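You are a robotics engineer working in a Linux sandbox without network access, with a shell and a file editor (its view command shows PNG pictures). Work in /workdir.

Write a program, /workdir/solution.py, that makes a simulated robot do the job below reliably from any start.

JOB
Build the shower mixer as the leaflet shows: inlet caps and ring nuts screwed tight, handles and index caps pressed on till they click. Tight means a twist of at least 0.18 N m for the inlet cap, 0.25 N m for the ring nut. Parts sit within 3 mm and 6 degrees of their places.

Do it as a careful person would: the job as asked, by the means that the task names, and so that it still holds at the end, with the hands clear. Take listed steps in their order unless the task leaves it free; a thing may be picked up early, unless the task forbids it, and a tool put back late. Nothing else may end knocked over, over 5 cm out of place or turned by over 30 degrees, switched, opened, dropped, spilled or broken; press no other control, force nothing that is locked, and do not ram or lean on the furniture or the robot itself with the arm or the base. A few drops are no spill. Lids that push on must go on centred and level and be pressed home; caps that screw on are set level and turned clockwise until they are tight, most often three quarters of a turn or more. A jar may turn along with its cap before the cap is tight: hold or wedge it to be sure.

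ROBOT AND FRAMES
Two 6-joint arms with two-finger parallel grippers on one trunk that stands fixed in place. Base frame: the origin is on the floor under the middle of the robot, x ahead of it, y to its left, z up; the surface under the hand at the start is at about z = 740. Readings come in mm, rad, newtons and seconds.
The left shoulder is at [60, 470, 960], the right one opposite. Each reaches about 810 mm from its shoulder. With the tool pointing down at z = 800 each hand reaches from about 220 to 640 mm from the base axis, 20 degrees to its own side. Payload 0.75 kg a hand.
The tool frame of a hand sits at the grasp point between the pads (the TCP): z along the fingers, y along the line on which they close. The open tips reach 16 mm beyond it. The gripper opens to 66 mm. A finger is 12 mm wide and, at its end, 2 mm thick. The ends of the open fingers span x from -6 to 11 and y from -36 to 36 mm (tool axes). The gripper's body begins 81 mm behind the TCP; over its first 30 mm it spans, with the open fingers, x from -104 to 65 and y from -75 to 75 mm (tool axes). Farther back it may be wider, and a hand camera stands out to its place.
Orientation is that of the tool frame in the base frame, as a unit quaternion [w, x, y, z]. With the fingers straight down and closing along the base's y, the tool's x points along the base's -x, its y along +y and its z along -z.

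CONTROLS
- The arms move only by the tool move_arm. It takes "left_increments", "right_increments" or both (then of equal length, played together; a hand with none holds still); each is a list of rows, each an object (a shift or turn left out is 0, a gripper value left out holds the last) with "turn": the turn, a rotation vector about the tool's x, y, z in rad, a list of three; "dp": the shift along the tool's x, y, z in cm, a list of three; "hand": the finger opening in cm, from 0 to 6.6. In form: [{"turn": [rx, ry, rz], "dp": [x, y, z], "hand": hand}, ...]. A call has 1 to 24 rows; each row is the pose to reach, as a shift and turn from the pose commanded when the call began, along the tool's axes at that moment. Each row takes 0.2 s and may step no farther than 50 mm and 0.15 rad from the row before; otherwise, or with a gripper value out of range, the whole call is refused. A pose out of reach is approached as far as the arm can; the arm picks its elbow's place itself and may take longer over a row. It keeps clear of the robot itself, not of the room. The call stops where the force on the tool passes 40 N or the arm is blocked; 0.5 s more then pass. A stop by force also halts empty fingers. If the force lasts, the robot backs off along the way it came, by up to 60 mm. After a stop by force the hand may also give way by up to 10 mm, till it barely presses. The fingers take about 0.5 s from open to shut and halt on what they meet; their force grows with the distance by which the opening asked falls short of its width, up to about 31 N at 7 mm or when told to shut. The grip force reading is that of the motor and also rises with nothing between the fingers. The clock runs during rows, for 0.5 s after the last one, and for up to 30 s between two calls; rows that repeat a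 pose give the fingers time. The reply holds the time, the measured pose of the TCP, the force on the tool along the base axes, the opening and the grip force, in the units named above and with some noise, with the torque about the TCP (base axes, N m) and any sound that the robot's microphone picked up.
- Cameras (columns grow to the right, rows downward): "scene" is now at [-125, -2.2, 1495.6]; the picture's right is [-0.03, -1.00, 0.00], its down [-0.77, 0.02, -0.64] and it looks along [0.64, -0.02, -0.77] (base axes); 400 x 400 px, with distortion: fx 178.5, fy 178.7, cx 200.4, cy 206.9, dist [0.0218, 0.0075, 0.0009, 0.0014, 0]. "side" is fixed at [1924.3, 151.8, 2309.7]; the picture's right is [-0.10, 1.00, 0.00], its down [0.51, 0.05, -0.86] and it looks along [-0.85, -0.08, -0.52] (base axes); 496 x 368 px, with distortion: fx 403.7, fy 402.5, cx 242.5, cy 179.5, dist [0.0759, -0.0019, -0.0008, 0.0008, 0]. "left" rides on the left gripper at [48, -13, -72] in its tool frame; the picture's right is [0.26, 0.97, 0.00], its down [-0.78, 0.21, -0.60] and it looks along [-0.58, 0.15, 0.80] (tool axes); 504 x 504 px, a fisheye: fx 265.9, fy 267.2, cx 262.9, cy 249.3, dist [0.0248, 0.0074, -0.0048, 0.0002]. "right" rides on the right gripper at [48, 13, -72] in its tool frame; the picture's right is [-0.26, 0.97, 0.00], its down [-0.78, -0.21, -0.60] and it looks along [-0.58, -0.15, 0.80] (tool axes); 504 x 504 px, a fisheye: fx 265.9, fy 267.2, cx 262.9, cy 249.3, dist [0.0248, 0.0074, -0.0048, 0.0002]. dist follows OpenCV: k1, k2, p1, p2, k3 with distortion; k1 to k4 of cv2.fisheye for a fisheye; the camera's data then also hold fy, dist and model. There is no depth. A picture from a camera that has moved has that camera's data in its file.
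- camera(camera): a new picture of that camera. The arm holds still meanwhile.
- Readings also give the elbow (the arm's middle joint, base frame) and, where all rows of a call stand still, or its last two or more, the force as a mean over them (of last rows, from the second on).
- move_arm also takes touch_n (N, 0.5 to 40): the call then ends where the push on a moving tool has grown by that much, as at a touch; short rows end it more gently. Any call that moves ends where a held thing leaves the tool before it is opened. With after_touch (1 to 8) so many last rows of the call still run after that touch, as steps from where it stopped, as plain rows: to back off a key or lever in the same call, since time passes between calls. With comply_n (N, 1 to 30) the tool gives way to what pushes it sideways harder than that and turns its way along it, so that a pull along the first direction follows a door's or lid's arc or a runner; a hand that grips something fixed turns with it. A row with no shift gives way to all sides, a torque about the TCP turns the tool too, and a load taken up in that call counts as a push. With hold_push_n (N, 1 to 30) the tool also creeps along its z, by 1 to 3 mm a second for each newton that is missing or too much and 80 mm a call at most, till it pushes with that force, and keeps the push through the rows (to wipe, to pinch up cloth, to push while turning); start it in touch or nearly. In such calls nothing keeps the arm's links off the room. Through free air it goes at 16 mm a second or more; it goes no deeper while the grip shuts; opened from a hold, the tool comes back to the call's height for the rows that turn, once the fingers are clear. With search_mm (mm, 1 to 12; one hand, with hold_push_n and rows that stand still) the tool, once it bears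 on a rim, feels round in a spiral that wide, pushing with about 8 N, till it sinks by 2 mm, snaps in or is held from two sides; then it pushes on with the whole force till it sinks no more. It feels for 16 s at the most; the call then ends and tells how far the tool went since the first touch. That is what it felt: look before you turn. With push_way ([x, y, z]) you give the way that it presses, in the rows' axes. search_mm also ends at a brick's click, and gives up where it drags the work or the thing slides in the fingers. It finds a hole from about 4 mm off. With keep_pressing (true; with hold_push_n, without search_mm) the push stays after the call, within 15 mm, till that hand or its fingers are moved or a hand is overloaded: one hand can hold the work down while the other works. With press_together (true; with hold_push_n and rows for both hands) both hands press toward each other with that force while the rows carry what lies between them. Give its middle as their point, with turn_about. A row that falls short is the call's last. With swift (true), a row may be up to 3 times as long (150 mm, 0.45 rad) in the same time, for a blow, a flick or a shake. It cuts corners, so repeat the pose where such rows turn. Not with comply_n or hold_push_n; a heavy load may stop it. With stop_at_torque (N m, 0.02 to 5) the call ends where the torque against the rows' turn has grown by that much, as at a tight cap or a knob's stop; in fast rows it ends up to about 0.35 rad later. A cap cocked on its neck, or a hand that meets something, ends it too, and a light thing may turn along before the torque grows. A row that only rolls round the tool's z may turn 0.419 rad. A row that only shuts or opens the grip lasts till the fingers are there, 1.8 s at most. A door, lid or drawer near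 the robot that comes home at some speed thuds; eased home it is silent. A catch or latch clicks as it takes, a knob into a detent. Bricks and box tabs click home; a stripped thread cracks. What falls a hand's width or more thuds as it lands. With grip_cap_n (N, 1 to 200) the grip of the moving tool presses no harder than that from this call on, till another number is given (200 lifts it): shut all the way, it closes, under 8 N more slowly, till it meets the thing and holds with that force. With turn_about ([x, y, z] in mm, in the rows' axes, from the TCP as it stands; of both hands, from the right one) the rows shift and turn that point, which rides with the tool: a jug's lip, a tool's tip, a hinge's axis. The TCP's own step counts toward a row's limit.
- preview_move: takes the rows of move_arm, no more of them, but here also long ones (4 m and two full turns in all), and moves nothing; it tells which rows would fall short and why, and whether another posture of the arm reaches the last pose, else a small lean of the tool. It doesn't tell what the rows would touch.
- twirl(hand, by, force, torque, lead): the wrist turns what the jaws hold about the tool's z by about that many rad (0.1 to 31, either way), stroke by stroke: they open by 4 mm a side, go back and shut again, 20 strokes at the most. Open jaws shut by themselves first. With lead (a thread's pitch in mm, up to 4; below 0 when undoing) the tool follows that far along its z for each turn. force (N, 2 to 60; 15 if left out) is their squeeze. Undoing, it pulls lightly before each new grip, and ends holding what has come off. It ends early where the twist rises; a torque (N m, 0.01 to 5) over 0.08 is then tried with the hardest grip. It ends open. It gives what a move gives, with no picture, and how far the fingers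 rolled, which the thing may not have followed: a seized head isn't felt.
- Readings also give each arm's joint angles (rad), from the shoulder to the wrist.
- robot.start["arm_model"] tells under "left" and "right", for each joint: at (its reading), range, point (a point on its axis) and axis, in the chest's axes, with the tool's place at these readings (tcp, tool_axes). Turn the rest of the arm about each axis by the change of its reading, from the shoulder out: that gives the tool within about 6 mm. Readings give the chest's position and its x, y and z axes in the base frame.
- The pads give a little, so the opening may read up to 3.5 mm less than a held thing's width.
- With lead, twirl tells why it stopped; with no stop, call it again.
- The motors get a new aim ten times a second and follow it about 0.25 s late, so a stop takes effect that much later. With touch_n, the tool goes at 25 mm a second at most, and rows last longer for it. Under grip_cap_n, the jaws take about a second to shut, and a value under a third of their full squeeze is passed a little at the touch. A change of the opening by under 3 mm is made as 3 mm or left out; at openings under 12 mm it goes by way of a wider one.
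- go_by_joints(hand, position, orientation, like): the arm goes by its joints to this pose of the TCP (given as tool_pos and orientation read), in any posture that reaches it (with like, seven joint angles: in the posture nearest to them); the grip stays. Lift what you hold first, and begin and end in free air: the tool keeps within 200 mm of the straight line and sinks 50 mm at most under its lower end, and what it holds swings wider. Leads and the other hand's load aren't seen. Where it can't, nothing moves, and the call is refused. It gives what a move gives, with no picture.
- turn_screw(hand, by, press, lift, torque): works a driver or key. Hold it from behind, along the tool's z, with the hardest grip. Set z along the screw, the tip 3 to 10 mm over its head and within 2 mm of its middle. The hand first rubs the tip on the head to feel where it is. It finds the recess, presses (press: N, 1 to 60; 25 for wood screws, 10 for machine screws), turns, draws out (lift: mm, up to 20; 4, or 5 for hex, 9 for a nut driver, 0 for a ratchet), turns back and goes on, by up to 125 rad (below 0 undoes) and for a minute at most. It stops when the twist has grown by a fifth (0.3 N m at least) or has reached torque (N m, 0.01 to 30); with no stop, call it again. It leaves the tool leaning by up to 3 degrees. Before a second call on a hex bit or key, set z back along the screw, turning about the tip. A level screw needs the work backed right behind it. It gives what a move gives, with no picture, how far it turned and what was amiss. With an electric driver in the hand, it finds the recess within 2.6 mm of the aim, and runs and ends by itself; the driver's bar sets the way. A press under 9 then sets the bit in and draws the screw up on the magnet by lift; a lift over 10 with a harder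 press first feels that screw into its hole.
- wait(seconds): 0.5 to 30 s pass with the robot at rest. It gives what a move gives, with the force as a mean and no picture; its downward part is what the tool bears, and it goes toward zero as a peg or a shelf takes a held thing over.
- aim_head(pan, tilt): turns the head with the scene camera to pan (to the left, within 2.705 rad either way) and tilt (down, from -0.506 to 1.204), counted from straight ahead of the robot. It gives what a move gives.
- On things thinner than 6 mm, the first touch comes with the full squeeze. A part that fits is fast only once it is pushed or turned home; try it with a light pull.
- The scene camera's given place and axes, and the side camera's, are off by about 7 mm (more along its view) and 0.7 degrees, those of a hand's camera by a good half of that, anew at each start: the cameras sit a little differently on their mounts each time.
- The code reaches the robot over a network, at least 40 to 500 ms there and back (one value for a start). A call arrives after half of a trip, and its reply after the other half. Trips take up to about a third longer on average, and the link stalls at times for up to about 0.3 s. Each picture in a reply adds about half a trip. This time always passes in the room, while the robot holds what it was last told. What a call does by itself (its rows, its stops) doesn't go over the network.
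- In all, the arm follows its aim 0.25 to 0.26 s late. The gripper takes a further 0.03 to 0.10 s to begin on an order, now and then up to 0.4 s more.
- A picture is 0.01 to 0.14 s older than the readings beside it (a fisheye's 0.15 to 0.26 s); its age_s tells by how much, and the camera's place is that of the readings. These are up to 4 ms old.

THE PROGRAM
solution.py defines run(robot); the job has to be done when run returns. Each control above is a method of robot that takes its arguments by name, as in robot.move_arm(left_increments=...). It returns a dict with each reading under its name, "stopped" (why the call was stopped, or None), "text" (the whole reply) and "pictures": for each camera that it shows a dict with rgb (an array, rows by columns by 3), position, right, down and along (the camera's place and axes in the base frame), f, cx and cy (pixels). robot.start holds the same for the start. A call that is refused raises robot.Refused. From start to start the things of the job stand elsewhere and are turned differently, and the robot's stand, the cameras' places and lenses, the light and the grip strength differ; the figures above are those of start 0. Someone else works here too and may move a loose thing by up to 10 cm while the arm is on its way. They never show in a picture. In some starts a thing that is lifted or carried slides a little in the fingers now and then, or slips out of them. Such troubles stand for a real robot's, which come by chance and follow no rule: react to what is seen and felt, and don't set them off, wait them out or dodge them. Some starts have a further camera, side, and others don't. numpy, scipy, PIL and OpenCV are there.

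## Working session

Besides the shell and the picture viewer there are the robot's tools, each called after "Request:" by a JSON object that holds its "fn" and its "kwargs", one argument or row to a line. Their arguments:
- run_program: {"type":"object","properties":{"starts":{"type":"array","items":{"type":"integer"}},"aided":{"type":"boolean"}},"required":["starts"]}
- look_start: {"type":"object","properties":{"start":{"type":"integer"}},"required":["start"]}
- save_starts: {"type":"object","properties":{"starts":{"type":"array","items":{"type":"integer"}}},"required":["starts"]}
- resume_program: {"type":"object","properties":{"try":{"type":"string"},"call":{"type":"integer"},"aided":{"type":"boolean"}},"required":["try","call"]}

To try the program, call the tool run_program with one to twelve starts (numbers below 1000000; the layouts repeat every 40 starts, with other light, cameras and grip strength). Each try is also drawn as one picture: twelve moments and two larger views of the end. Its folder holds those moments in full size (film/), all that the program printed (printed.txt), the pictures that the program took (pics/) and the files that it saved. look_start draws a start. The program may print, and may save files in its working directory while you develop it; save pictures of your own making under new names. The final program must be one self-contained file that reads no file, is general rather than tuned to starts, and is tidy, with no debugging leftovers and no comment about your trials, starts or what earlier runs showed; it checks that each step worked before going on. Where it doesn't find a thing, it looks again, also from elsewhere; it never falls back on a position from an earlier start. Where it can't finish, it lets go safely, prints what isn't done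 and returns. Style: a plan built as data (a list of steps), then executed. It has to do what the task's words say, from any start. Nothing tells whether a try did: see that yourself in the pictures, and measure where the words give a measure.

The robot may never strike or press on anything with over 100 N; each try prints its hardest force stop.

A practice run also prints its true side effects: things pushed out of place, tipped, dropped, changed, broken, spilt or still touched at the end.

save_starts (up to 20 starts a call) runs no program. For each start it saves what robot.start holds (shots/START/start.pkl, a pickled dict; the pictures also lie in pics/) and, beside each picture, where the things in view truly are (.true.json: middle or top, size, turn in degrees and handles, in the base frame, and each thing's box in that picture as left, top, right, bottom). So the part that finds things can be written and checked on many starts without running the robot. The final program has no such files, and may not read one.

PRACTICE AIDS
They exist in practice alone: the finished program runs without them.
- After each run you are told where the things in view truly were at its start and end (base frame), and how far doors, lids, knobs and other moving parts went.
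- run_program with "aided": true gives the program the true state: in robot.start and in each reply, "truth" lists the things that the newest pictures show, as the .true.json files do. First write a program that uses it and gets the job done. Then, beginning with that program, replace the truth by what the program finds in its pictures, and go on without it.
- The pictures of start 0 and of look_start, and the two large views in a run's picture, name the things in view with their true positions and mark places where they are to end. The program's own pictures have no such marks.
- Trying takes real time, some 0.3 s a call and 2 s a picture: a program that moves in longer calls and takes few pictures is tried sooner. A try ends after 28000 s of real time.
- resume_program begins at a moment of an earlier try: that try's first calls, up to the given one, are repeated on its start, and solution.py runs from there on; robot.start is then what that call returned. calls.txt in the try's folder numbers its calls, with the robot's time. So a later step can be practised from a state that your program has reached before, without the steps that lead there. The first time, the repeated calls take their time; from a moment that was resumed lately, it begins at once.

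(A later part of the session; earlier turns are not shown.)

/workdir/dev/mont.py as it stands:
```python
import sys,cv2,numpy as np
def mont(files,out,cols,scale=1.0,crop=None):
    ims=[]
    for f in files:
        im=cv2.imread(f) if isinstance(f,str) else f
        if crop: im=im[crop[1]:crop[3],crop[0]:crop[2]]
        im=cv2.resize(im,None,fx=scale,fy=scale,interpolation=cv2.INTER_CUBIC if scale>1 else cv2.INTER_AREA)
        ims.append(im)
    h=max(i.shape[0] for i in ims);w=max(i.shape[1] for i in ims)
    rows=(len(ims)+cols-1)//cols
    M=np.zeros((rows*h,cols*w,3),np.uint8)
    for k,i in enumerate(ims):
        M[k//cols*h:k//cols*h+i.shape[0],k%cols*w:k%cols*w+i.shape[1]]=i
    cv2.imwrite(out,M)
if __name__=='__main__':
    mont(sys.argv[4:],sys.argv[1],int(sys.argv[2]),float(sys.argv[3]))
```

Request:
{"fn": "run_program", "kwargs": {
  "starts": [0],
  "aided": true
}}

```text
start 0: the program ran to its end; ended at 35 s after 42 calls; force stops 0; side effects: sv tray a is still touched; picture: runs/004_start0/film.png
truly, at the start (base frame, mm): mixer body middle [488.0, 41.0, 769.0], turned -54.0 degrees; mesh strainer middle [460.0, 429.0, 755.0], turned -93.0 degrees; red cartridge middle [560.0, 350.0, 774.0], turned -161.0 degrees; chrome sleeve middle [545.0, -200.0, 762.0], turned -100.0 degrees; mesh strainer middle [457.0, 374.0, 755.0], turned -93.0 degrees; blue cartridge middle [510.0, 342.0, 774.0], turned -180.0 degrees; chrome sleeve middle [516.0, -362.0, 762.0], turned -100.0 degrees; cover plate middle [612.0, -295.0, 749.0], turned -100.0 degrees; inlet cap middle [454.0, 319.0, 754.0], turned -93.0 degrees; ring nut middle [618.0, 380.0, 752.0], turned -93.0 degrees; red handle middle [462.0, -228.0, 759.0],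 turned -100.0 degrees; red index cap middle [444.0, -166.0, 749.0], turned -100.0 degrees; inlet cap middle [451.0, 257.0, 754.0], turned -93.0 degrees; ring nut middle [613.0, 290.0, 752.0], turned -93.0 degrees; blue handle middle [447.0, -307.0, 759.0], turned -100.0 degrees; blue index cap middle [410.0, -359.0, 749.0], turned -100.0 degrees
truly, at the end (base frame, mm): mixer body middle [488.0, 41.0, 769.0], turned -54.0 degrees; mesh strainer middle [526.0, 485.0, 755.0], turned -114.0 degrees; red cartridge middle [593.0, 377.0, 774.0], turned 178.0 degrees; chrome sleeve middle [545.0, -200.0, 762.0], turned -100.0 degrees; mesh strainer middle [505.0, 434.0, 755.0], turned -114.0 degrees; blue cartridge middle [543.0, 386.0, 774.0], turned 160.0 degrees; chrome sleeve middle [516.0, -362.0, 762.0], turned -100.0 degrees; cover plate middle [612.0, -295.0, 749.0], turned -100.0 degrees; inlet cap middle [483.0, 384.0, 754.0], turned -113.0 degrees; ring nut middle [658.0, 385.0, 752.0], turned -113.0 degrees; red handle middle [462.0, -228.0, 759.0], turned -100.0 degrees; inlet cap middle [458.0, 327.0, 754.0], turned -114.0 degrees; ring nut middle [622.0, 302.0, 752.0], turned -114.0 degrees; blue handle middle [447.0, -307.0, 759.0], turned -100.0 degrees; blue index cap middle [410.0, -359.0, 749.0], turned -100.0 degrees; cartridge tray middle [571.0, 373.0, 746.0], turned -114.0 degrees
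', 'right_elbow', "right joints allow a turn about the tool's z of", 'chest position', 'chest axes', 'head pan, tilt', 'truth', 'pictures'])
left go [560.  40. 960.] err [-4.  -2.6  3.1] [-0.25  0.55  0.04] F [-13.8, 15.1, -2.7] None pics [] t 3.8
left go [640. 100. 980.] err [-21.5 -15.7  -3.3] [-0.4   1.68  0.1 ] F [-4.7, 3.3, 1.0] None pics [] t 5.3
left go [640.   0. 980.] err [-21.   84.   -3.7] [-0.55  1.57  0.17] F [-2.5, 2.9, 0.6] None pics [] t 6.3
left go [640. 100. 900.] err [-25.2  81.3 -27.7] [0.58 3.38 0.09] F [16.6, -11.4, -4.0] None pics [] t 8.2
left go [640.   0. 900.] err [-25.4  84.4  -2.8] [-0.33  1.57  0.24] F [-17.6, 16.1, -0.2] None pics [] t 9.7
left go [640. -80. 900.] err [-23.8 135.2  -3.2] [-0.33  1.57  0.24] F [-3.5, 4.7, 2.5] None pics [] t 10.9
left go [640. -80. 980.] err [-25.  135.6 -79. ] [-0.15  1.82  0.07] F [-1.9, 3.3, 1.4] None pics [] t 11.8
taken
dict_keys(['stopped', 'text', 'taken', 'truth', 'pictures'])
left go [480.  40. 900.] err [-28.9 134.7 -87.9] [ 0.34  2.29 -0.11] F [12.2, -9.5, -4.1] None pics [] t 14.3
left go [450.  40. 850.] err [-27.8 136.8 -75.8] [-0.11  1.95 -0.23] F [7.5, -6.0, -2.4] None pics [] t 15.4
left go [490.  40. 830.] err [-32.4 135.2 -69.7] [-0.57  1.26 -0.23] F [-12.8, 7.3, 3.0] None pics [] t 16.6
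left go [490.  40. 900.] err [-34.2 137.6 -92.5] [ 0.69  3.44 -0.34] F [-1.4, 0.9, -6.4] None pics [] t 17.9
left go [480. 330. 900.] err [-28.2 132.  -86.2] [-1.03  2.98 -0.23] F [13.8, -0.8, -4.4] None pics [] t 20.6
left go [430. 290. 830.] err [-15.7 141.6 -60.9] [-0.8  -0.57  0.  ] F [6.1, 7.1, 25.2] None pics [] t 22.1
left go [430. 400. 830.] err [-15.9 125.6 -60.7] [-1.03 -1.26 -1.15] F [-7.6, -8.3, 22.4] None pics [] t 23.7
left go [510. 345. 850.] err [-28.9 134.5 -76.5] [-1.15  1.26 -0.34] F [-11.8, -0.2, 2.9] None pics [] t 25.2
left go [600. 330. 830.] err [-27.1 134.3 -69.6] [-1.15  0.8   0.23] F [-18.0, 1.0, 13.0] None pics [] t 26.7
right go [ 480. -290.  900.] err [-4.4  0.3  4.2] [-0.    0.23  0.  ] F [-11.3, -4.0, -0.6] None pics [] t 28.5
right go [ 420. -200.  830.] err [ 3.4 -1.5  8.6] [ 0.46 -0.57  0.  ] F [1.8, 2.3, 4.7] None pics [] t 30.2
right go [ 420. -330.  830.] err [-2.7  1.6 -7.2] [-0.34  1.26  0.11] F [10.6, 4.5, -4.0] None pics [] t 31.9
right go [ 520. -220.  830.] err [-2.2 -2.4  1.7] [ 0.34 -0.11  0.  ] F [-12.6, -8.3, 0.0] None pics [] t 33.7
right go [ 590. -290.  830.] err [-2.1  1.1  3. ] [ 0.34 -0.   -0.11] F [-19.8, -6.6, -0.1] None pics [] t 35.2
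```

```bash
cd /workdir && ls runs/004_start0 runs/004_start0/pics | head -80; sed -n 17,50p runs/004_start0/printed.txt | cut -c1-400; head -20 runs/004_start0/calls.txt | cut -c1-300
```

```text
runs/004_start0:
calls.txt
film
film.png
log.pkl
pics
printed.txt
solution.py

runs/004_start0/pics:
000_left.json
000_left.png
000_right.json
000_right.png
000_scene.json
000_scene.png
000_side.json
000_side.png
003_left.json
003_left.png
006_left.json
006_left.png
008_left.json
008_left.png
010_left.json
010_left.png
012_left.json
012_left.png
015_left.json
015_left.png
017_left.json
017_left.png
019_left.json
019_left.png
021_left.json
021_left.png
024_left.json
024_left.png
027_left.json
027_left.png
030_left.json
030_left.png
032_left.json
032_left.png
034_left.json
034_left.png
036_left.json
036_left.png
039_right.json
039_right.png
041_right.json
041_right.png
043_right.json
043_right.png
046_right.json
046_right.png
048_right.json
048_right.png
{'name': 'blue index cap', 'centre': [410.0, -359.0, 749.0], 'size': [24.0, 24.0, 11.0], 'yaw': -100.0, 'tilt': 0, 'foot_top_z': [744.0, 755.0]}
right go [ 400. -300. 1000.] err [ 1.8  2.  -5.2] [-0.46  1.03  0.  ] F [11.6, 6.2, 3.4] None pics [] t 1.4
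clock: 1.4
left_tool_pos: [329.1, 131.3, 988.4]
left_orientation: [-0.004, 0.0, 1.0, 0.005]
left_force: [2.4, -1.4, 1.6]
left_moment: [0.05, 0.14, 0.0]
left_finger_gap: 66.0
left_grip_force: 0.1
left_joint angles: [0.899, 0.274, 0.0, 1.445, 0.0, 1.436, 0.899]
left_elbow: [145.9, 360.9, 1233.1]
right_tool_pos: [401.8, -298.0, 994.8]
right_orientation: [-0.009, 0.0, 1.0, -0.004]
right_force: [11.6, 6.2, 3.4]
right_moment: [-0.19, 0.22, 0.0]
right_finger_gap: 66.0
right_grip_force: 0.0
right_joint angles: [0.466, 0.11, 0.0, 1.653, 0.0, 1.4, 0.466]
right_elbow: [141.7, -428.9, 1252.0]
right joints allow a turn about the tool's z of: [2.443, -3.491]
chest position: [-0.1, -0.2, 960.1]
chest axes: [[1.0, 0.0, 0.0], [0.0, 1.0, 0.0], [0.0, 0.0, 1.0]]
head pan, tilt: [-0.026, 0.874]
dict_keys(['stopped', 'text', 'clock', 'left_tool_pos', 'left_orientation', 'left_force', 'left_moment', 'left_finger_gap', 'left_grip_force', 'left_joint angles', 'left_elbow', 'right_tool_pos', 'right_orientation', 'right_force', 'right_moment', 'right_finger_gap', 'right_grip_force', 'right_joint angles', 'right_elbow', "right joints allow a turn about the tool's z of", 'chest position', 'chest
left go [560.  40. 960.] err [-4.  -2.6  3.1] [-0.25  0.55  0.04] F [-13.8, 15.1, -2.7] None pics [] t 3.8
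left go [640. 100. 980.] err [-21.5 -15.7  -3.3] [-0.4   1.68  0.1 ] F [-4.7, 3.3, 1.0] None pics [] t 5.3
left go [640.   0. 980.] err [-21.   84.   -3.7] [-0.55  1.57  0.17] F [-2.5, 2.9, 0.6] None pics [] t 6.3
left go [640. 100. 900.] err [-25.2  81.3 -27.7] [0.58 3.38 0.09] F [16.6, -11.4, -4.0] None pics [] t 8.2
left go [640.   0. 900.] err [-25.4  84.4  -2.8] [-0.33  1.57  0.24] F [-17.6, 16.1, -0.2] None pics [] t 9.7
left go [640. -80. 900.] err [-23.8 135.2  -3.2] [-0.33  1.57  0.24] F [-3.5, 4.7, 2.5] None pics [] t 10.9
left go [640. -80. 980.] err [-25.  135.6 -79. ] [-0.15  1.82  0.07] F [-1.9, 3.3, 1.4] None pics [] t 11.8
taken
dict_keys(['stopped', 'text', 'taken', 'truth', 'pictures'])
left go [480.  40. 900.] err [-28.9 134.7 -87.9] [ 0.34  2.29 -0.11] F [12.2, -9.5, -4.1] None pics [] t 14.3
1 1.4 s move_arm
2 3.8 s move_arm
3 3.9 s camera
4 5.3 s move_arm
5 5.4 s camera
6 6.3 s move_arm
7 6.4 s camera
8 8.2 s move_arm
9 8.3 s camera
10 9.7 s move_arm
11 9.8 s camera
12 10.9 s move_arm
13 11.0 s camera
14 11.8 s move_arm
15 11.9 s camera
16 14.3 s move_arm
17 14.4 s camera
18 15.4 s move_arm
19 15.5 s camera
20 16.6 s move_arm
```

View /workdir/runs/004_start0/film.png

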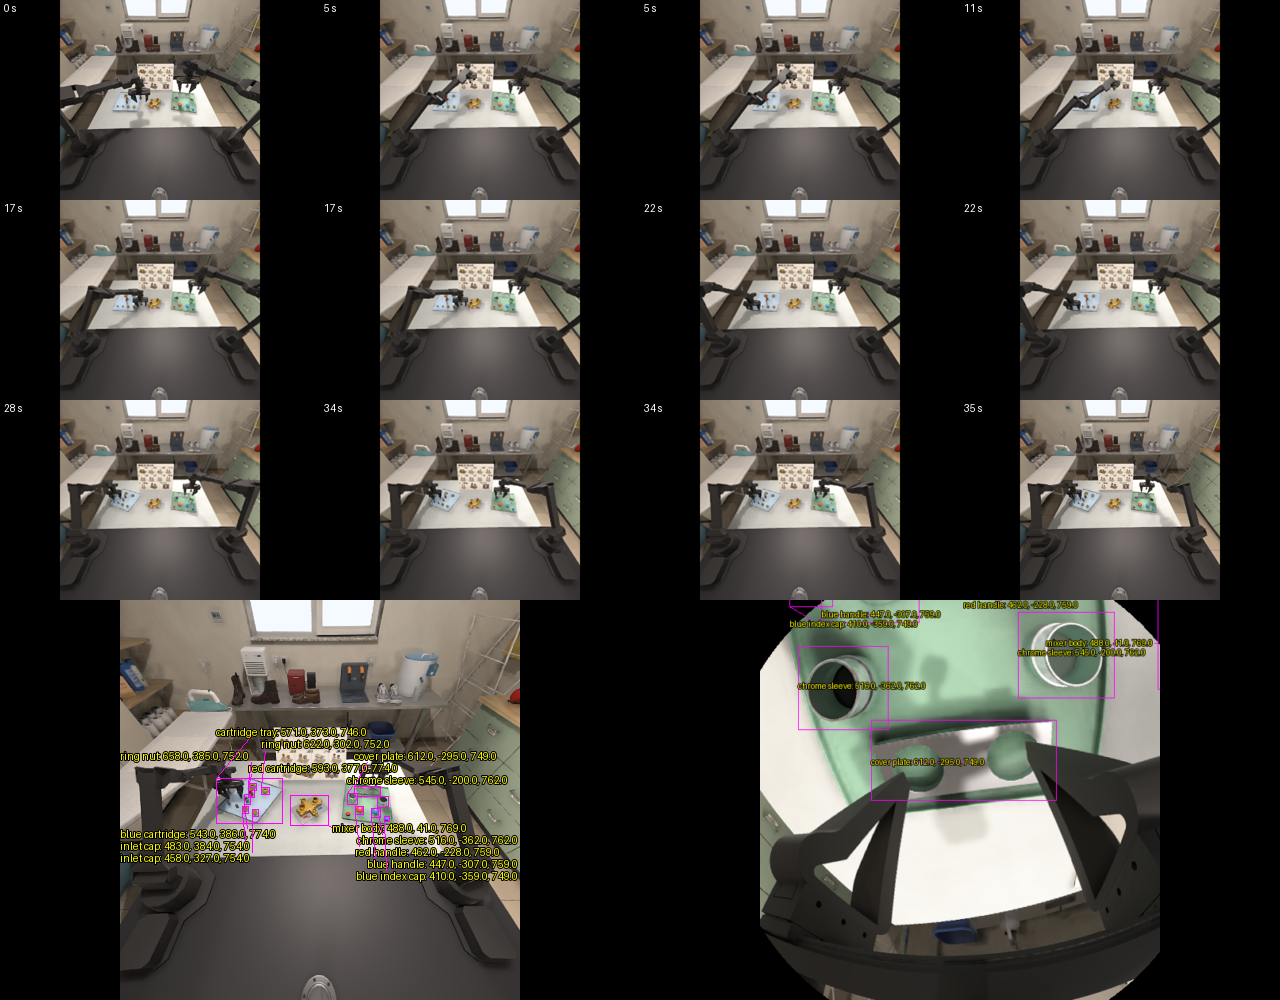

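```bash
cd /workdir && python3 -c "
import sys;sys.path.insert(0,'dev')
from mont import mont
import cv2
mont([cv2.rotate(cv2.imread(f'runs/004_start0/pics/{s:03d}_left.png'),cv2.ROTATE_180) for s in (3,6,8,10,12,15)],'dev/m.png',3,1.3)"
```

```text
(no output)
```

View /workdir/dev/m.png

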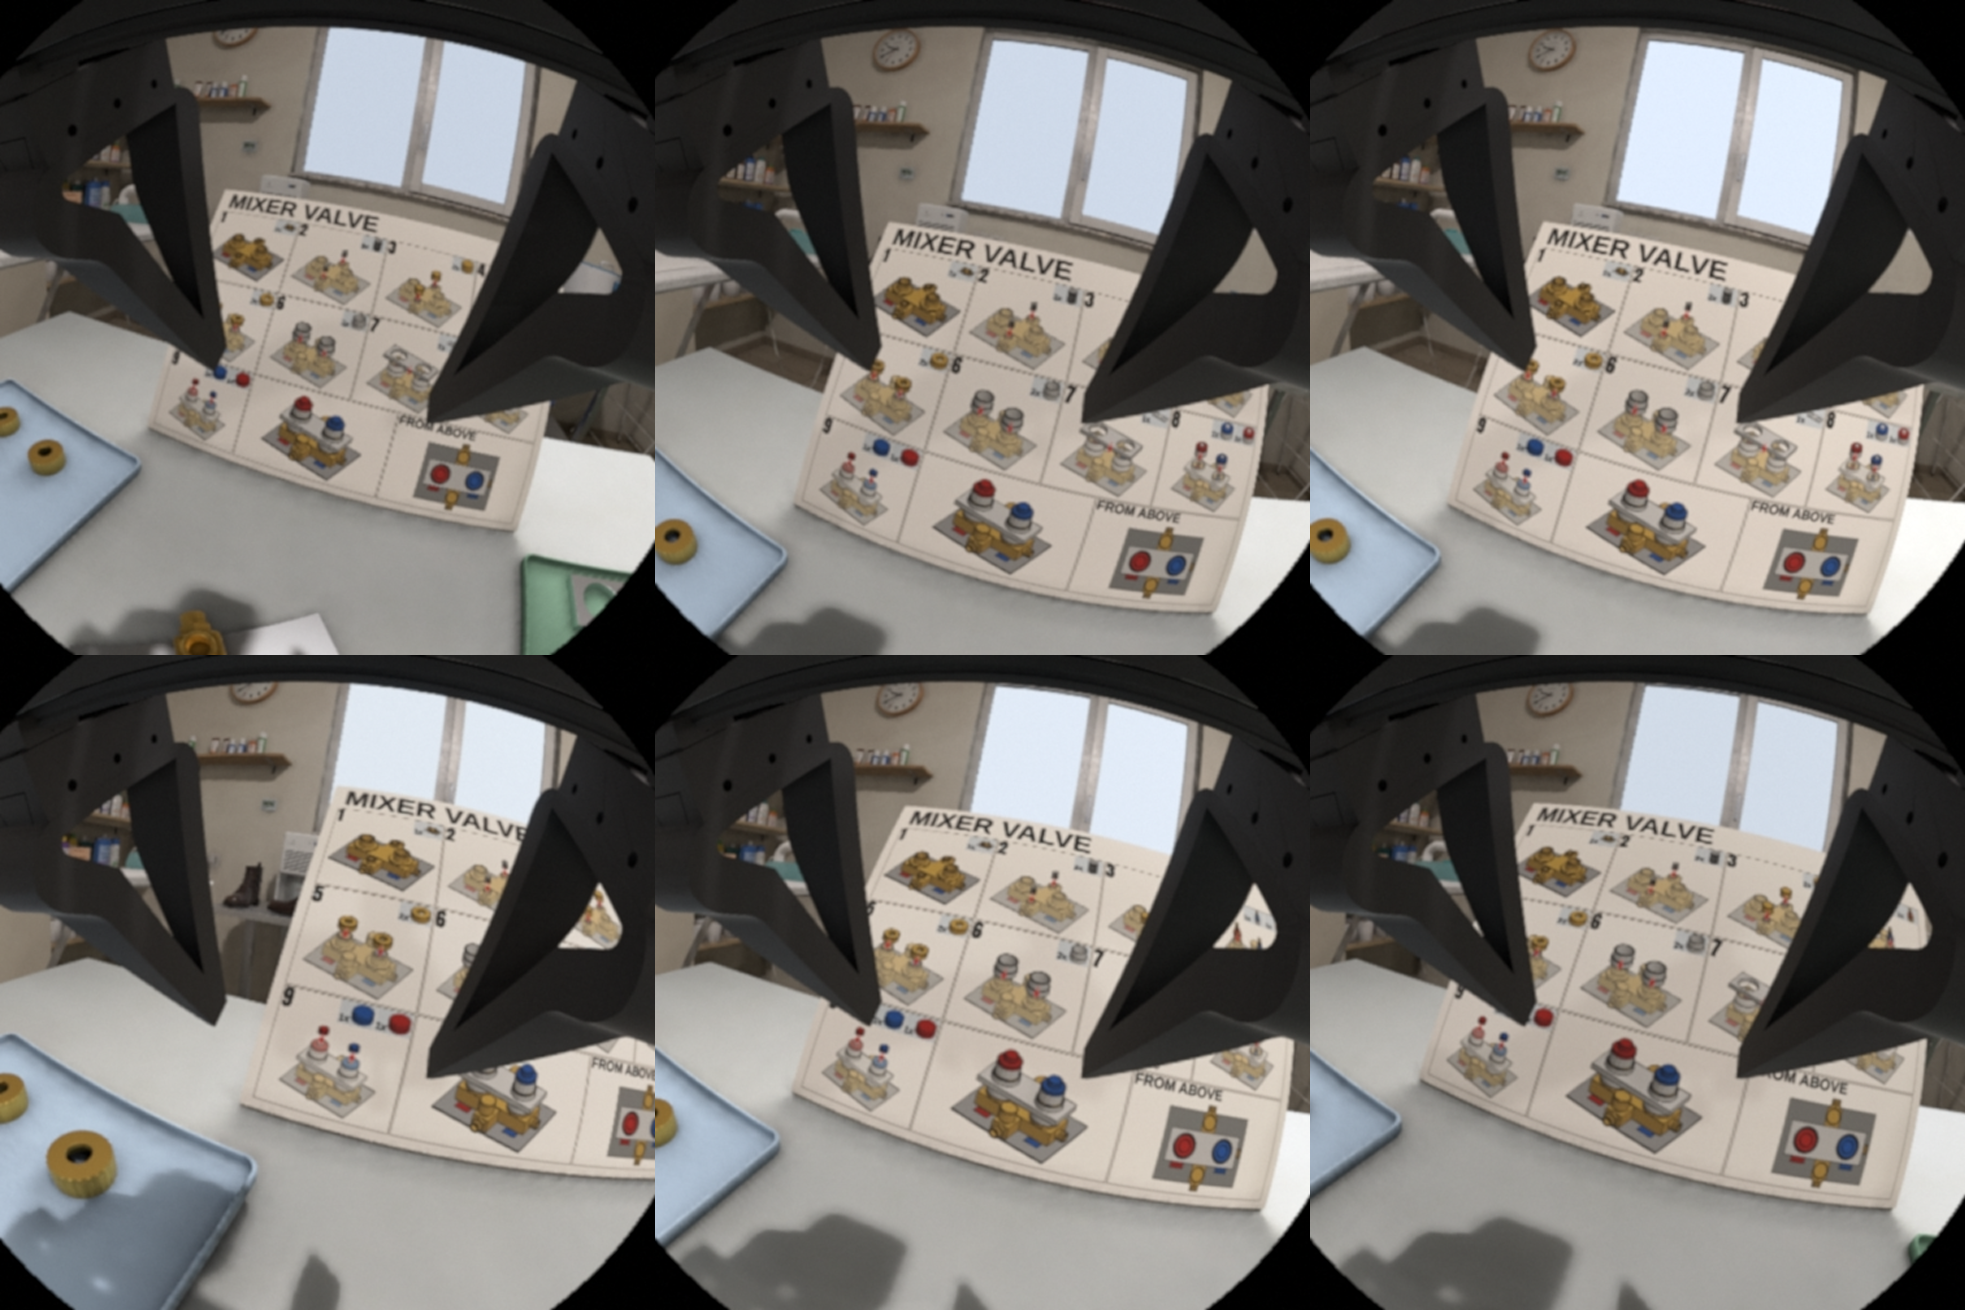

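```bash
cd /workdir && cat > dev/lib0.py <<'E'
import numpy as np, pickle, json
from scipy.spatial.transform import Rotation as Rot
np.set_printoptions(suppress=True,linewidth=200)
def q2R(q): return Rot.from_quat([q[1],q[2],q[3],q[0]]).as_matrix()
def R2q(R):
    x,y,z,w=Rot.from_matrix(R).as_quat(); return [w,x,y,z]
def rv2R(v): return Rot.from_rotvec(v).as_matrix()
def R2rv(R): return Rot.from_matrix(R).as_rotvec()
def Rz(a): return rv2R([0,0,a])
def Ry(a): return rv2R([0,a,0])
def Rx(a): return rv2R([a,0,0])
DOWN=np.diag([-1.,1,-1])
LOG=[]
J=[0,1,3,4,5,6]
class Kin:
    def __init__(s,start,side):
        m=start['arm_model'][side]
        C=np.array(start['chest axes']).T; c=np.array(start['chest position'])
        s.q0=np.array(m['at'])[J]; s.rng=np.array(m['range'])[J]
        s.pt=np.array(m['point'])[J]@C.T+c; ax=np.array(m['axis'])[J]@C.T; s.ax=ax/np.linalg.norm(ax,axis=1)[:,None]
        s.p0=C@np.array(m['tcp'])+c
        R=C@np.array(m['tool_axes']).T; u,_,v=np.linalg.svd(R); s.R0=u@v
    def fk(s,q,jac=False):
        R=np.eye(3);t=np.zeros(3);A=[];P=[]
        for i in range(6):
            A.append(R@s.ax[i]);P.append(R@s.pt[i]+t)
            Ri=rv2R(s.ax[i]*(q[i]-s.q0[i]))
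            t=R@(s.pt[i]-Ri@s.pt[i])+t;R=R@Ri
        p=R@s.p0+t;R=R@s.R0
        if not jac:return p,R
        A=np.array(A);return p,R,np.vstack([np.cross(A,p-np.array(P)).T,A.T])
    def ik(s,p,R,q):
        q=np.array(q,float)
        for it in range(60):
            pp,RR,Jm=s.fk(q,True)
            e=np.r_[p-pp,200*R2rv(R@RR.T)]
            if np.abs(e).max()<0.01:return q,True
            Jm[3:]*=200
            d=np.linalg.solve(Jm.T@Jm+4*np.eye(6),Jm.T@e)
            q=np.clip(q+d*min(1,0.3/np.abs(d).max()),s.rng[:,0]+0.01,s.rng[:,1]-0.01)
        return q,False
class Arm:
    def __init__(s,robot,side):
        s.r=robot;s.side=side;s.last=robot.start;s.k=Kin(robot.start,side)
        s.p,s.R=s.k.fk(s.q()); s.qc=s.q(); s.sh=s.k.pt[1]
    def q(s): return np.array(s.last[s.side+'_joint angles'])[J]
    def pose(s): return np.array(s.last[s.side+'_tool_pos']),q2R(s.last[s.side+'_orientation'])
    def lean(s,p,yaw=0,rmax=575,tilt=None):
        p=np.array(p,float);d=p-s.sh;d[2]=0;d/=np.linalg.norm(d);ax=np.cross(d,[0,0,1])
        for a in np.arange(0,1.3,0.02):
            R=rv2R(ax*(a if tilt is None else tilt))@Rz(yaw)@DOWN
            if np.linalg.norm(p-200*R[:,2]-s.sh)<rmax or tilt is not None:return R
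    def az(s,p): return np.arctan2(p[1]-s.sh[1],p[0]-s.sh[0])
    def go(s,p,R=None,hand=None,step=30,astep=0.12,hold=0,quiet=False,**kw):
        p=np.array(p,float); R=s.R if R is None else R
        qc,ok=s.k.ik(p,R,s.qc)
        if not ok: print('UNREACHABLE',p); return s.last
        while True:
            dp=s.R.T@(p-s.p); rv=R2rv(s.R.T@R)
            n=max(1,int(np.ceil(max(np.linalg.norm(dp)/step,np.linalg.norm(rv)/astep))))
            m=min(n,24-hold)
            rows=[dict(dp=list(dp*(i+1)/n/10),turn=list(rv*(i+1)/n)) for i in range(m)]
            if hand is not None:
                for r in rows:r['hand']=hand/10
            rows+=[rows[-1]]*hold
            s.last=s.r.move_arm(**{s.side+'_increments':rows},**kw)
            s.p=s.p+s.R@dp*m/n; s.R=s.R@rv2R(rv*m/n)
            if m==n or s.last['stopped']:break
        s.qc=qc
        pm,Rm=s.pose()
        LOG.append(('go',dict(side=s.side,p=s.p,R=s.R,qc=qc,q=s.q(),reply=s.last)))
        if not quiet:print(s.side,'go',p.round(1),'err',(pm-s.p).round(1),'fk',(s.k.fk(s.q())[0]-pm).round(1),'dq',((s.q()-qc)*1000).round(0),'F',s.last[s.side+'_force'],s.last['stopped'],'gap',s.last[s.side+'_finger_gap'],'t',s.last['clock'])
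        return s.last
    def snap(s,tag='',cam=None):
        r=s.r.camera(camera=cam or s.side)
        LOG.append(('pic',dict(tag=tag,side=s.side,reply=r,last=s.last))); return r
def dump(): pickle.dump(LOG,open('log.pkl','wb'))
E
cat dev/lib0.py > solution.py; cat >> solution.py <<'E'
def run(robot):
    L=Arm(robot,'left');R=Arm(robot,'right')
    L.go([330,300,1000],DOWN)
    R.go([400,-300,1000],DOWN)
    for p,a in [([680,-120,960],0.8),([700,-120,900],0.9),([680,-60,960],0.9),([680,-60,880],0.9),([620,20,960],1.0)]:
        R.go(p,R.lean(p,R.az(p)*0.8,tilt=a)); R.go(p,hold=2,quiet=True); r=R.snap('leaf')
    for p,y in [([440,0,900],0.9),([470,20,860],0.9),([490,40,840],0.9),([470,20,840],0.0),([500,20,840],1.6),([440,0,830],0.9)]:
        R.go(p,R.lean(p,y),hold=2); R.snap('body')
    R.go([400,-200,900],DOWN)
    for p in [[440,-228,810],[420,-166,790],[520,-200,820],[590,-290,820],[420,-320,800]]:
        R.go(p,R.lean(p,0),hold=2); R.snap('tray')
    R.go([400,-300,900],DOWN)
    for p in [[480,330,900],[430,290,810],[430,400,810],[490,345,850],[520,345,850],[600,380,820]]:
        L.go(p,L.lean(p,0),hold=2); L.snap('tray')
    dump()
E
```

```text
(no output)
```

Request:
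{"fn": "run_program", "kwargs": {
  "starts": [0],
  "aided": true
}}

```text
start 0: the program ran to its end; ended at 59 s after 53 calls; force stops 0; side effects: none; picture: runs/005_start0/film.png
truly, at the start (base frame, mm): mixer body middle [488.0, 41.0, 769.0], turned -54.0 degrees; mesh strainer middle [460.0, 429.0, 755.0], turned -93.0 degrees; red cartridge middle [560.0, 350.0, 774.0], turned -161.0 degrees; chrome sleeve middle [545.0, -200.0, 762.0], turned -100.0 degrees; mesh strainer middle [457.0, 374.0, 755.0], turned -93.0 degrees; blue cartridge middle [510.0, 342.0, 774.0], turned -180.0 degrees; chrome sleeve middle [516.0, -362.0, 762.0], turned -100.0 degrees; cover plate middle [612.0, -295.0, 749.0], turned -100.0 degrees; inlet cap middle [454.0, 319.0, 754.0], turned -93.0 degrees; ring nut middle [618.0, 380.0, 752.0], turned -93.0 degrees; red handle middle [462.0, -228.0, 759.0], turned -100.0 degrees; red index cap middle [444.0, -166.0, 749.0], turned -100.0 degrees; inlet cap middle [451.0, 257.0, 754.0], turned -93.0 degrees; ring nut middle [613.0, 290.0, 752.0], turned -93.0 degrees; blue handle middle [447.0, -307.0, 759.0], turned -100.0 degrees; blue index cap middle [410.0, -359.0, 749.0], turned -100.0 degrees
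truly, at the end (base frame, mm): mixer body middle [488.0, 41.0, 769.0], turned -54.0 degrees; mesh strainer middle [460.0, 429.0, 755.0], turned -93.0 degrees; red cartridge middle [560.0, 350.0, 774.0], turned -161.0 degrees; chrome sleeve middle [545.0, -200.0, 762.0], turned -100.0 degrees; mesh strainer middle [457.0, 374.0, 755.0], turned -93.0 degrees; blue cartridge middle [510.0, 342.0, 774.0], turned -180.0 degrees; chrome sleeve middle [516.0, -362.0, 762.0], turned -100.0 degrees; cover plate middle [612.0, -295.0, 749.0], turned -100.0 degrees; inlet cap middle [454.0, 319.0, 754.0], turned -93.0 degrees; ring nut middle [618.0, 380.0, 752.0], turned -93.0 degrees; red handle middle [462.0, -228.0, 759.0], turned -100.0 degrees; red index cap middle [444.0, -166.0, 749.0], turned -100.0 degrees; inlet cap middle [451.0, 257.0, 754.0], turned -93.0 degrees; ring nut middle [613.0, 290.0, 752.0], turned -93.0 degrees; blue handle middle [447.0, -307.0, 759.0], turned -100.0 degrees; blue index cap middle [410.0, -359.0, 749.0], turned -100.0 degrees
  0.3] dq [  6.   5. -21.  -9.  24.  12.] F [-10.6, -13.0, 0.2] None gap 66.0 t 22.7
right go [490.  40. 840.] err [-1.3 -0.5  1.4] fk [-0.2 -0.2 -0.2] dq [ 3. -1. -6. -7. 18.  7.] F [-14.1, -14.7, 1.8] None gap 66.0 t 24.2
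right go [470.  20. 840.] err [  0.8  -0.4 -12. ] fk [ 0.4 -0.2  0.7] dq [  0.  28. -19.  -8.   5.  -4.] F [7.0, 7.7, -1.9] None gap 66.0 t 27.1
right go [500.  20. 840.] err [-1.  -0.1 -5.2] fk [-0.1  0.   0.4] dq [ 2. 11. -8. -2.  8.  5.] F [-4.2, -4.3, 0.2] None gap 66.0 t 31.0
right go [440.   0. 830.] err [  1.4  -2.4 -12.3] fk [ 0.1 -0.   0.4] dq [ -3.  27. -13.  -5.   4.  -5.] F [3.6, 3.2, -2.4] None gap 66.0 t 33.6
right go [ 400. -200.  900.] err [-0.3  3.3 -9.5] fk [0.3 0.2 0.8] dq [  6.  26. -10.   1.  -4.  -4.] F [9.8, 8.3, -2.2] None gap 66.0 t 35.9
right go [ 440. -228.  810.] err [0.  2.2 6. ] fk [-0.2  0.2  0.2] dq [  4. -12.  -3.   2.   9.  -1.] F [-2.4, -0.8, 4.5] None gap 66.0 t 37.7
right go [ 420. -166.  790.] err [-0.7 -1.4  3.7] fk [ 0.6 -0.2  0.6] dq [ -3. -13.   7.   2.   4.  -6.] F [-9.3, -8.6, 1.6] None gap 66.0 t 39.5
right go [ 520. -200.  820.] err [-1.6  0.7  3.8] fk [-0.1  0.   0.1] dq [  1. -11.   8.   5.   2.  -1.] F [-15.4, -8.2, 0.0] None gap 66.0 t 41.4
right go [ 590. -290.  820.] err [0.5 2.6 1.5] fk [-0.3  0.3 -0.2] dq [  3.   5. -14.   7.  11.  -1.] F [-19.0, -6.8, 1.0] None gap 66.0 t 43.4
right go [ 420. -320.  800.] err [-1.9 -0.2 -7.8] fk [-0.2 -0.2  0.2] dq [ -2.  25. -10.   9.  11. -12.] F [11.1, 4.4, -4.6] None gap 66.0 t 45.7
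right go [ 400. -300.  900.] err [ -3.9  -1.  -11.1] fk [ 0.3 -0.1  0.4] dq [-3. 23.  8. 10. -2. -7.] F [-1.0, -1.0, -6.2] None gap 66.0 t 47.2
left go [480. 330. 900.] err [-4.7 -2.3  2.2] fk [-0.2  0.1  0.1] dq [  3. -13.  12.  12.   4.  -2.] F [-12.4, 4.3, 0.6] None gap 66.0 t 49.6
left go [430. 290. 810.] err [ 4.  -2.6  6.7] fk [-0.4  0.   0. ] dq [ -2. -10. -11.  11.   7. -15.] F [2.9, -1.2, 4.0] None gap 66.0 t 51.6
left go [430. 400. 810.] err [ -0.7  -4.8 -11.1] fk [-0.1  0.2  0.3] dq [  5.  37. -16.  19.   3.  -9.] F [11.7, -2.7, -4.7] None gap 66.0 t 53.5
left go [490. 345. 850.] err [-2.3 -2.3 -0.1] fk [-0.5 -0.4 -0.1] dq [ 0. -6. 11. 19. -6. -9.] F [-12.8, 3.9, 0.4] None gap 66.0 t 55.5
left go [520. 345. 850.] err [-2.3 -3.5  0.5] fk [-0.6 -0.  -0.3] dq [ 2. -5.  8. 19. -1. -6.] F [-13.8, 2.7, 0.2] None gap 66.0 t 57.0
left go [600. 380. 820.] err [-2.2 -4.   0.2] fk [-0.5 -0.3 -0.1] dq [ 3. -4.  8. 17.  1. -3.] F [-18.6, 3.3, 0.6] None gap 66.0 t 58.9
```

```bash
cd /workdir; ls runs; d=$(ls -d runs/* | tail -1); cat $d/printed.txt; ls $d/pics/*.png
```

```text
002_start1
004_start0
005_start0
left go [ 330.  300. 1000.] err [ 2.  -3.4 -4.5] fk [-0.5 -0.   0. ] dq [ 4. 18. -5.  5. -6.  5.] F [9.8, -6.1, 3.3] None gap 66.0 t 1.8
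right go [ 400. -300. 1000.] err [-0.4  2.7 -5.6] fk [ 0.2 -0.7  0.2] dq [ 5. 19. -6. -0.  8.  6.] F [12.1, 6.8, 2.4] None gap 66.0 t 3.2
right go [ 680. -120.  960.] err [-2.4 -2.1 -0.9] fk [ 0.4 -0.3  1.1] dq [-1. -9. 10. -3. 10.  4.] F [-19.7, -10.9, -2.4] None gap 66.0 t 6.2
right go [ 700. -120.  900.] err [-0.3  2.2  5.7] fk [-0.3  0.5  0.5] dq [  3.  -2. -19.   9.  22.  -3.] F [0.8, 1.1, 3.7] None gap 66.0 t 8.9
right go [680. -60. 960.] err [ 0.9 -0.   1.7] fk [ 0.1 -0.2  0.5] dq [ -1.  18. -44.   2.  30.   4.] F [-19.0, -12.7, -2.3] None gap 66.0 t 11.5
right go [680. -60. 880.] err [2.2 0.9 9. ] fk [ 0.3 -0.7 -0.1] dq [ -1.   5. -40.  -2.  33.   8.] F [5.5, 2.3, 3.4] None gap 66.0 t 14.0
right go [620.  20. 960.] err [ -0.3  -1.6 -34.8] fk [ 0.3 -0.3 -0.3] dq [-2. 47. -1. -0.  5.  2.] F [1.7, 1.1, -6.1] None gap 66.0 t 17.2
right go [440.   0. 900.] err [  1.8  -2.5 -15.3] fk [-0.5  0.3  0.2] dq [-4. 27. -3.  0. -1. -1.] F [1.0, -0.1, -3.2] None gap 66.0 t 20.9
right go [470.  20. 860.] err [-1.5  1.   2.6] fk [-0.1  0.6  0.3] dq [  6.   5. -21.  -9.  24.  12.] F [-10.6, -13.0, 0.2] None gap 66.0 t 22.7
right go [490.  40. 840.] err [-1.3 -0.5  1.4] fk [-0.2 -0.2 -0.2] dq [ 3. -1. -6. -7. 18.  7.] F [-14.1, -14.7, 1.8] None gap 66.0 t 24.2
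right go [470.  20. 840.] err [  0.8  -0.4 -12. ] fk [ 0.4 -0.2  0.7] dq [  0.  28. -19.  -8.   5.  -4.] F [7.0, 7.7, -1.9] None gap 66.0 t 27.1
right go [500.  20. 840.] err [-1.  -0.1 -5.2] fk [-0.1  0.   0.4] dq [ 2. 11. -8. -2.  8.  5.] F [-4.2, -4.3, 0.2] None gap 66.0 t 31.0
right go [440.   0. 830.] err [  1.4  -2.4 -12.3] fk [ 0.1 -0.   0.4] dq [ -3.  27. -13.  -5.   4.  -5.] F [3.6, 3.2, -2.4] None gap 66.0 t 33.6
right go [ 400. -200.  900.] err [-0.3  3.3 -9.5] fk [0.3 0.2 0.8] dq [  6.  26. -10.   1.  -4.  -4.] F [9.8, 8.3, -2.2] None gap 66.0 t 35.9
right go [ 440. -228.  810.] err [0.  2.2 6. ] fk [-0.2  0.2  0.2] dq [  4. -12.  -3.   2.   9.  -1.] F [-2.4, -0.8, 4.5] None gap 66.0 t 37.7
right go [ 420. -166.  790.] err [-0.7 -1.4  3.7] fk [ 0.6 -0.2  0.6] dq [ -3. -13.   7.   2.   4.  -6.] F [-9.3, -8.6, 1.6] None gap 66.0 t 39.5
right go [ 520. -200.  820.] err [-1.6  0.7  3.8] fk [-0.1  0.   0.1] dq [  1. -11.   8.   5.   2.  -1.] F [-15.4, -8.2, 0.0] None gap 66.0 t 41.4
right go [ 590. -290.  820.] err [0.5 2.6 1.5] fk [-0.3  0.3 -0.2] dq [  3.   5. -14.   7.  11.  -1.] F [-19.0, -6.8, 1.0] None gap 66.0 t 43.4
right go [ 420. -320.  800.] err [-1.9 -0.2 -7.8] fk [-0.2 -0.2  0.2] dq [ -2.  25. -10.   9.  11. -12.] F [11.1, 4.4, -4.6] None gap 66.0 t 45.7
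right go [ 400. -300.  900.] err [ -3.9  -1.  -11.1] fk [ 0.3 -0.1  0.4] dq [-3. 23.  8. 10. -2. -7.] F [-1.0, -1.0, -6.2] None gap 66.0 t 47.2
left go [480. 330. 900.] err [-4.7 -2.3  2.2] fk [-0.2  0.1  0.1] dq [  3. -13.  12.  12.   4.  -2.] F [-12.4, 4.3, 0.6] None gap 66.0 t 49.6
left go [430. 290. 810.] err [ 4.  -2.6  6.7] fk [-0.4  0.   0. ] dq [ -2. -10. -11.  11.   7. -15.] F [2.9, -1.2, 4.0] None gap 66.0 t 51.6
left go [430. 400. 810.] err [ -0.7  -4.8 -11.1] fk [-0.1  0.2  0.3] dq [  5.  37. -16.  19.   3.  -9.] F [11.7, -2.7, -4.7] None gap 66.0 t 53.5
left go [490. 345. 850.] err [-2.3 -2.3 -0.1] fk [-0.5 -0.4 -0.1] dq [ 0. -6. 11. 19. -6. -9.] F [-12.8, 3.9, 0.4] None gap 66.0 t 55.5
left go [520. 345. 850.] err [-2.3 -3.5  0.5] fk [-0.6 -0.  -0.3] dq [ 2. -5.  8. 19. -1. -6.] F [-13.8, 2.7, 0.2] None gap 66.0 t 57.0
left go [600. 380. 820.] err [-2.2 -4.   0.2] fk [-0.5 -0.3 -0.1] dq [ 3. -4.  8. 17.  1. -3.] F [-18.6, 3.3, 0.6] None gap 66.0 t 58.9
runs/005_start0/pics/000_left.png
runs/005_start0/pics/000_right.png
runs/005_start0/pics/000_scene.png
runs/005_start0/pics/000_side.png
runs/005_start0/pics/006_right.png
runs/005_start0/pics/009_right.png
runs/005_start0/pics/013_right.png
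runs/005_start0/pics/016_right.png
runs/005_start0/pics/020_right.png
runs/005_start0/pics/022_right.png
runs/005_start0/pics/025_right.png
runs/005_start0/pics/027_right.png
runs/005_start0/pics/029_right.png
runs/005_start0/pics/032_right.png
runs/005_start0/pics/034_right.png
runs/005_start0/pics/038_right.png
runs/005_start0/pics/040_right.png
runs/005_start0/pics/042_right.png
runs/005_start0/pics/045_right.png
runs/005_start0/pics/047_right.png
runs/005_start0/pics/051_left.png
runs/005_start0/pics/053_left.png
runs/005_start0/pics/055_left.png
runs/005_start0/pics/058_left.png
runs/005_start0/pics/060_left.png
runs/005_start0/pics/062_left.png
```

```bash
cd /workdir && python3 -c "
import sys;sys.path.insert(0,'dev')
from mont import mont
import cv2
mont([cv2.rotate(cv2.imread(f'runs/005_start0/pics/{s:03d}_right.png'),cv2.ROTATE_180) for s in (6,9,13,16)],'dev/m.png',2,2.6,(70,110,454,460))
mont([cv2.rotate(cv2.imread(f'runs/005_start0/pics/{s:03d}_right.png'),cv2.ROTATE_180) for s in (22,25,27,29,32,34)],'dev/m2.png',3,2.0,(70,170,404,504))
"
```

```text
(no output)
```

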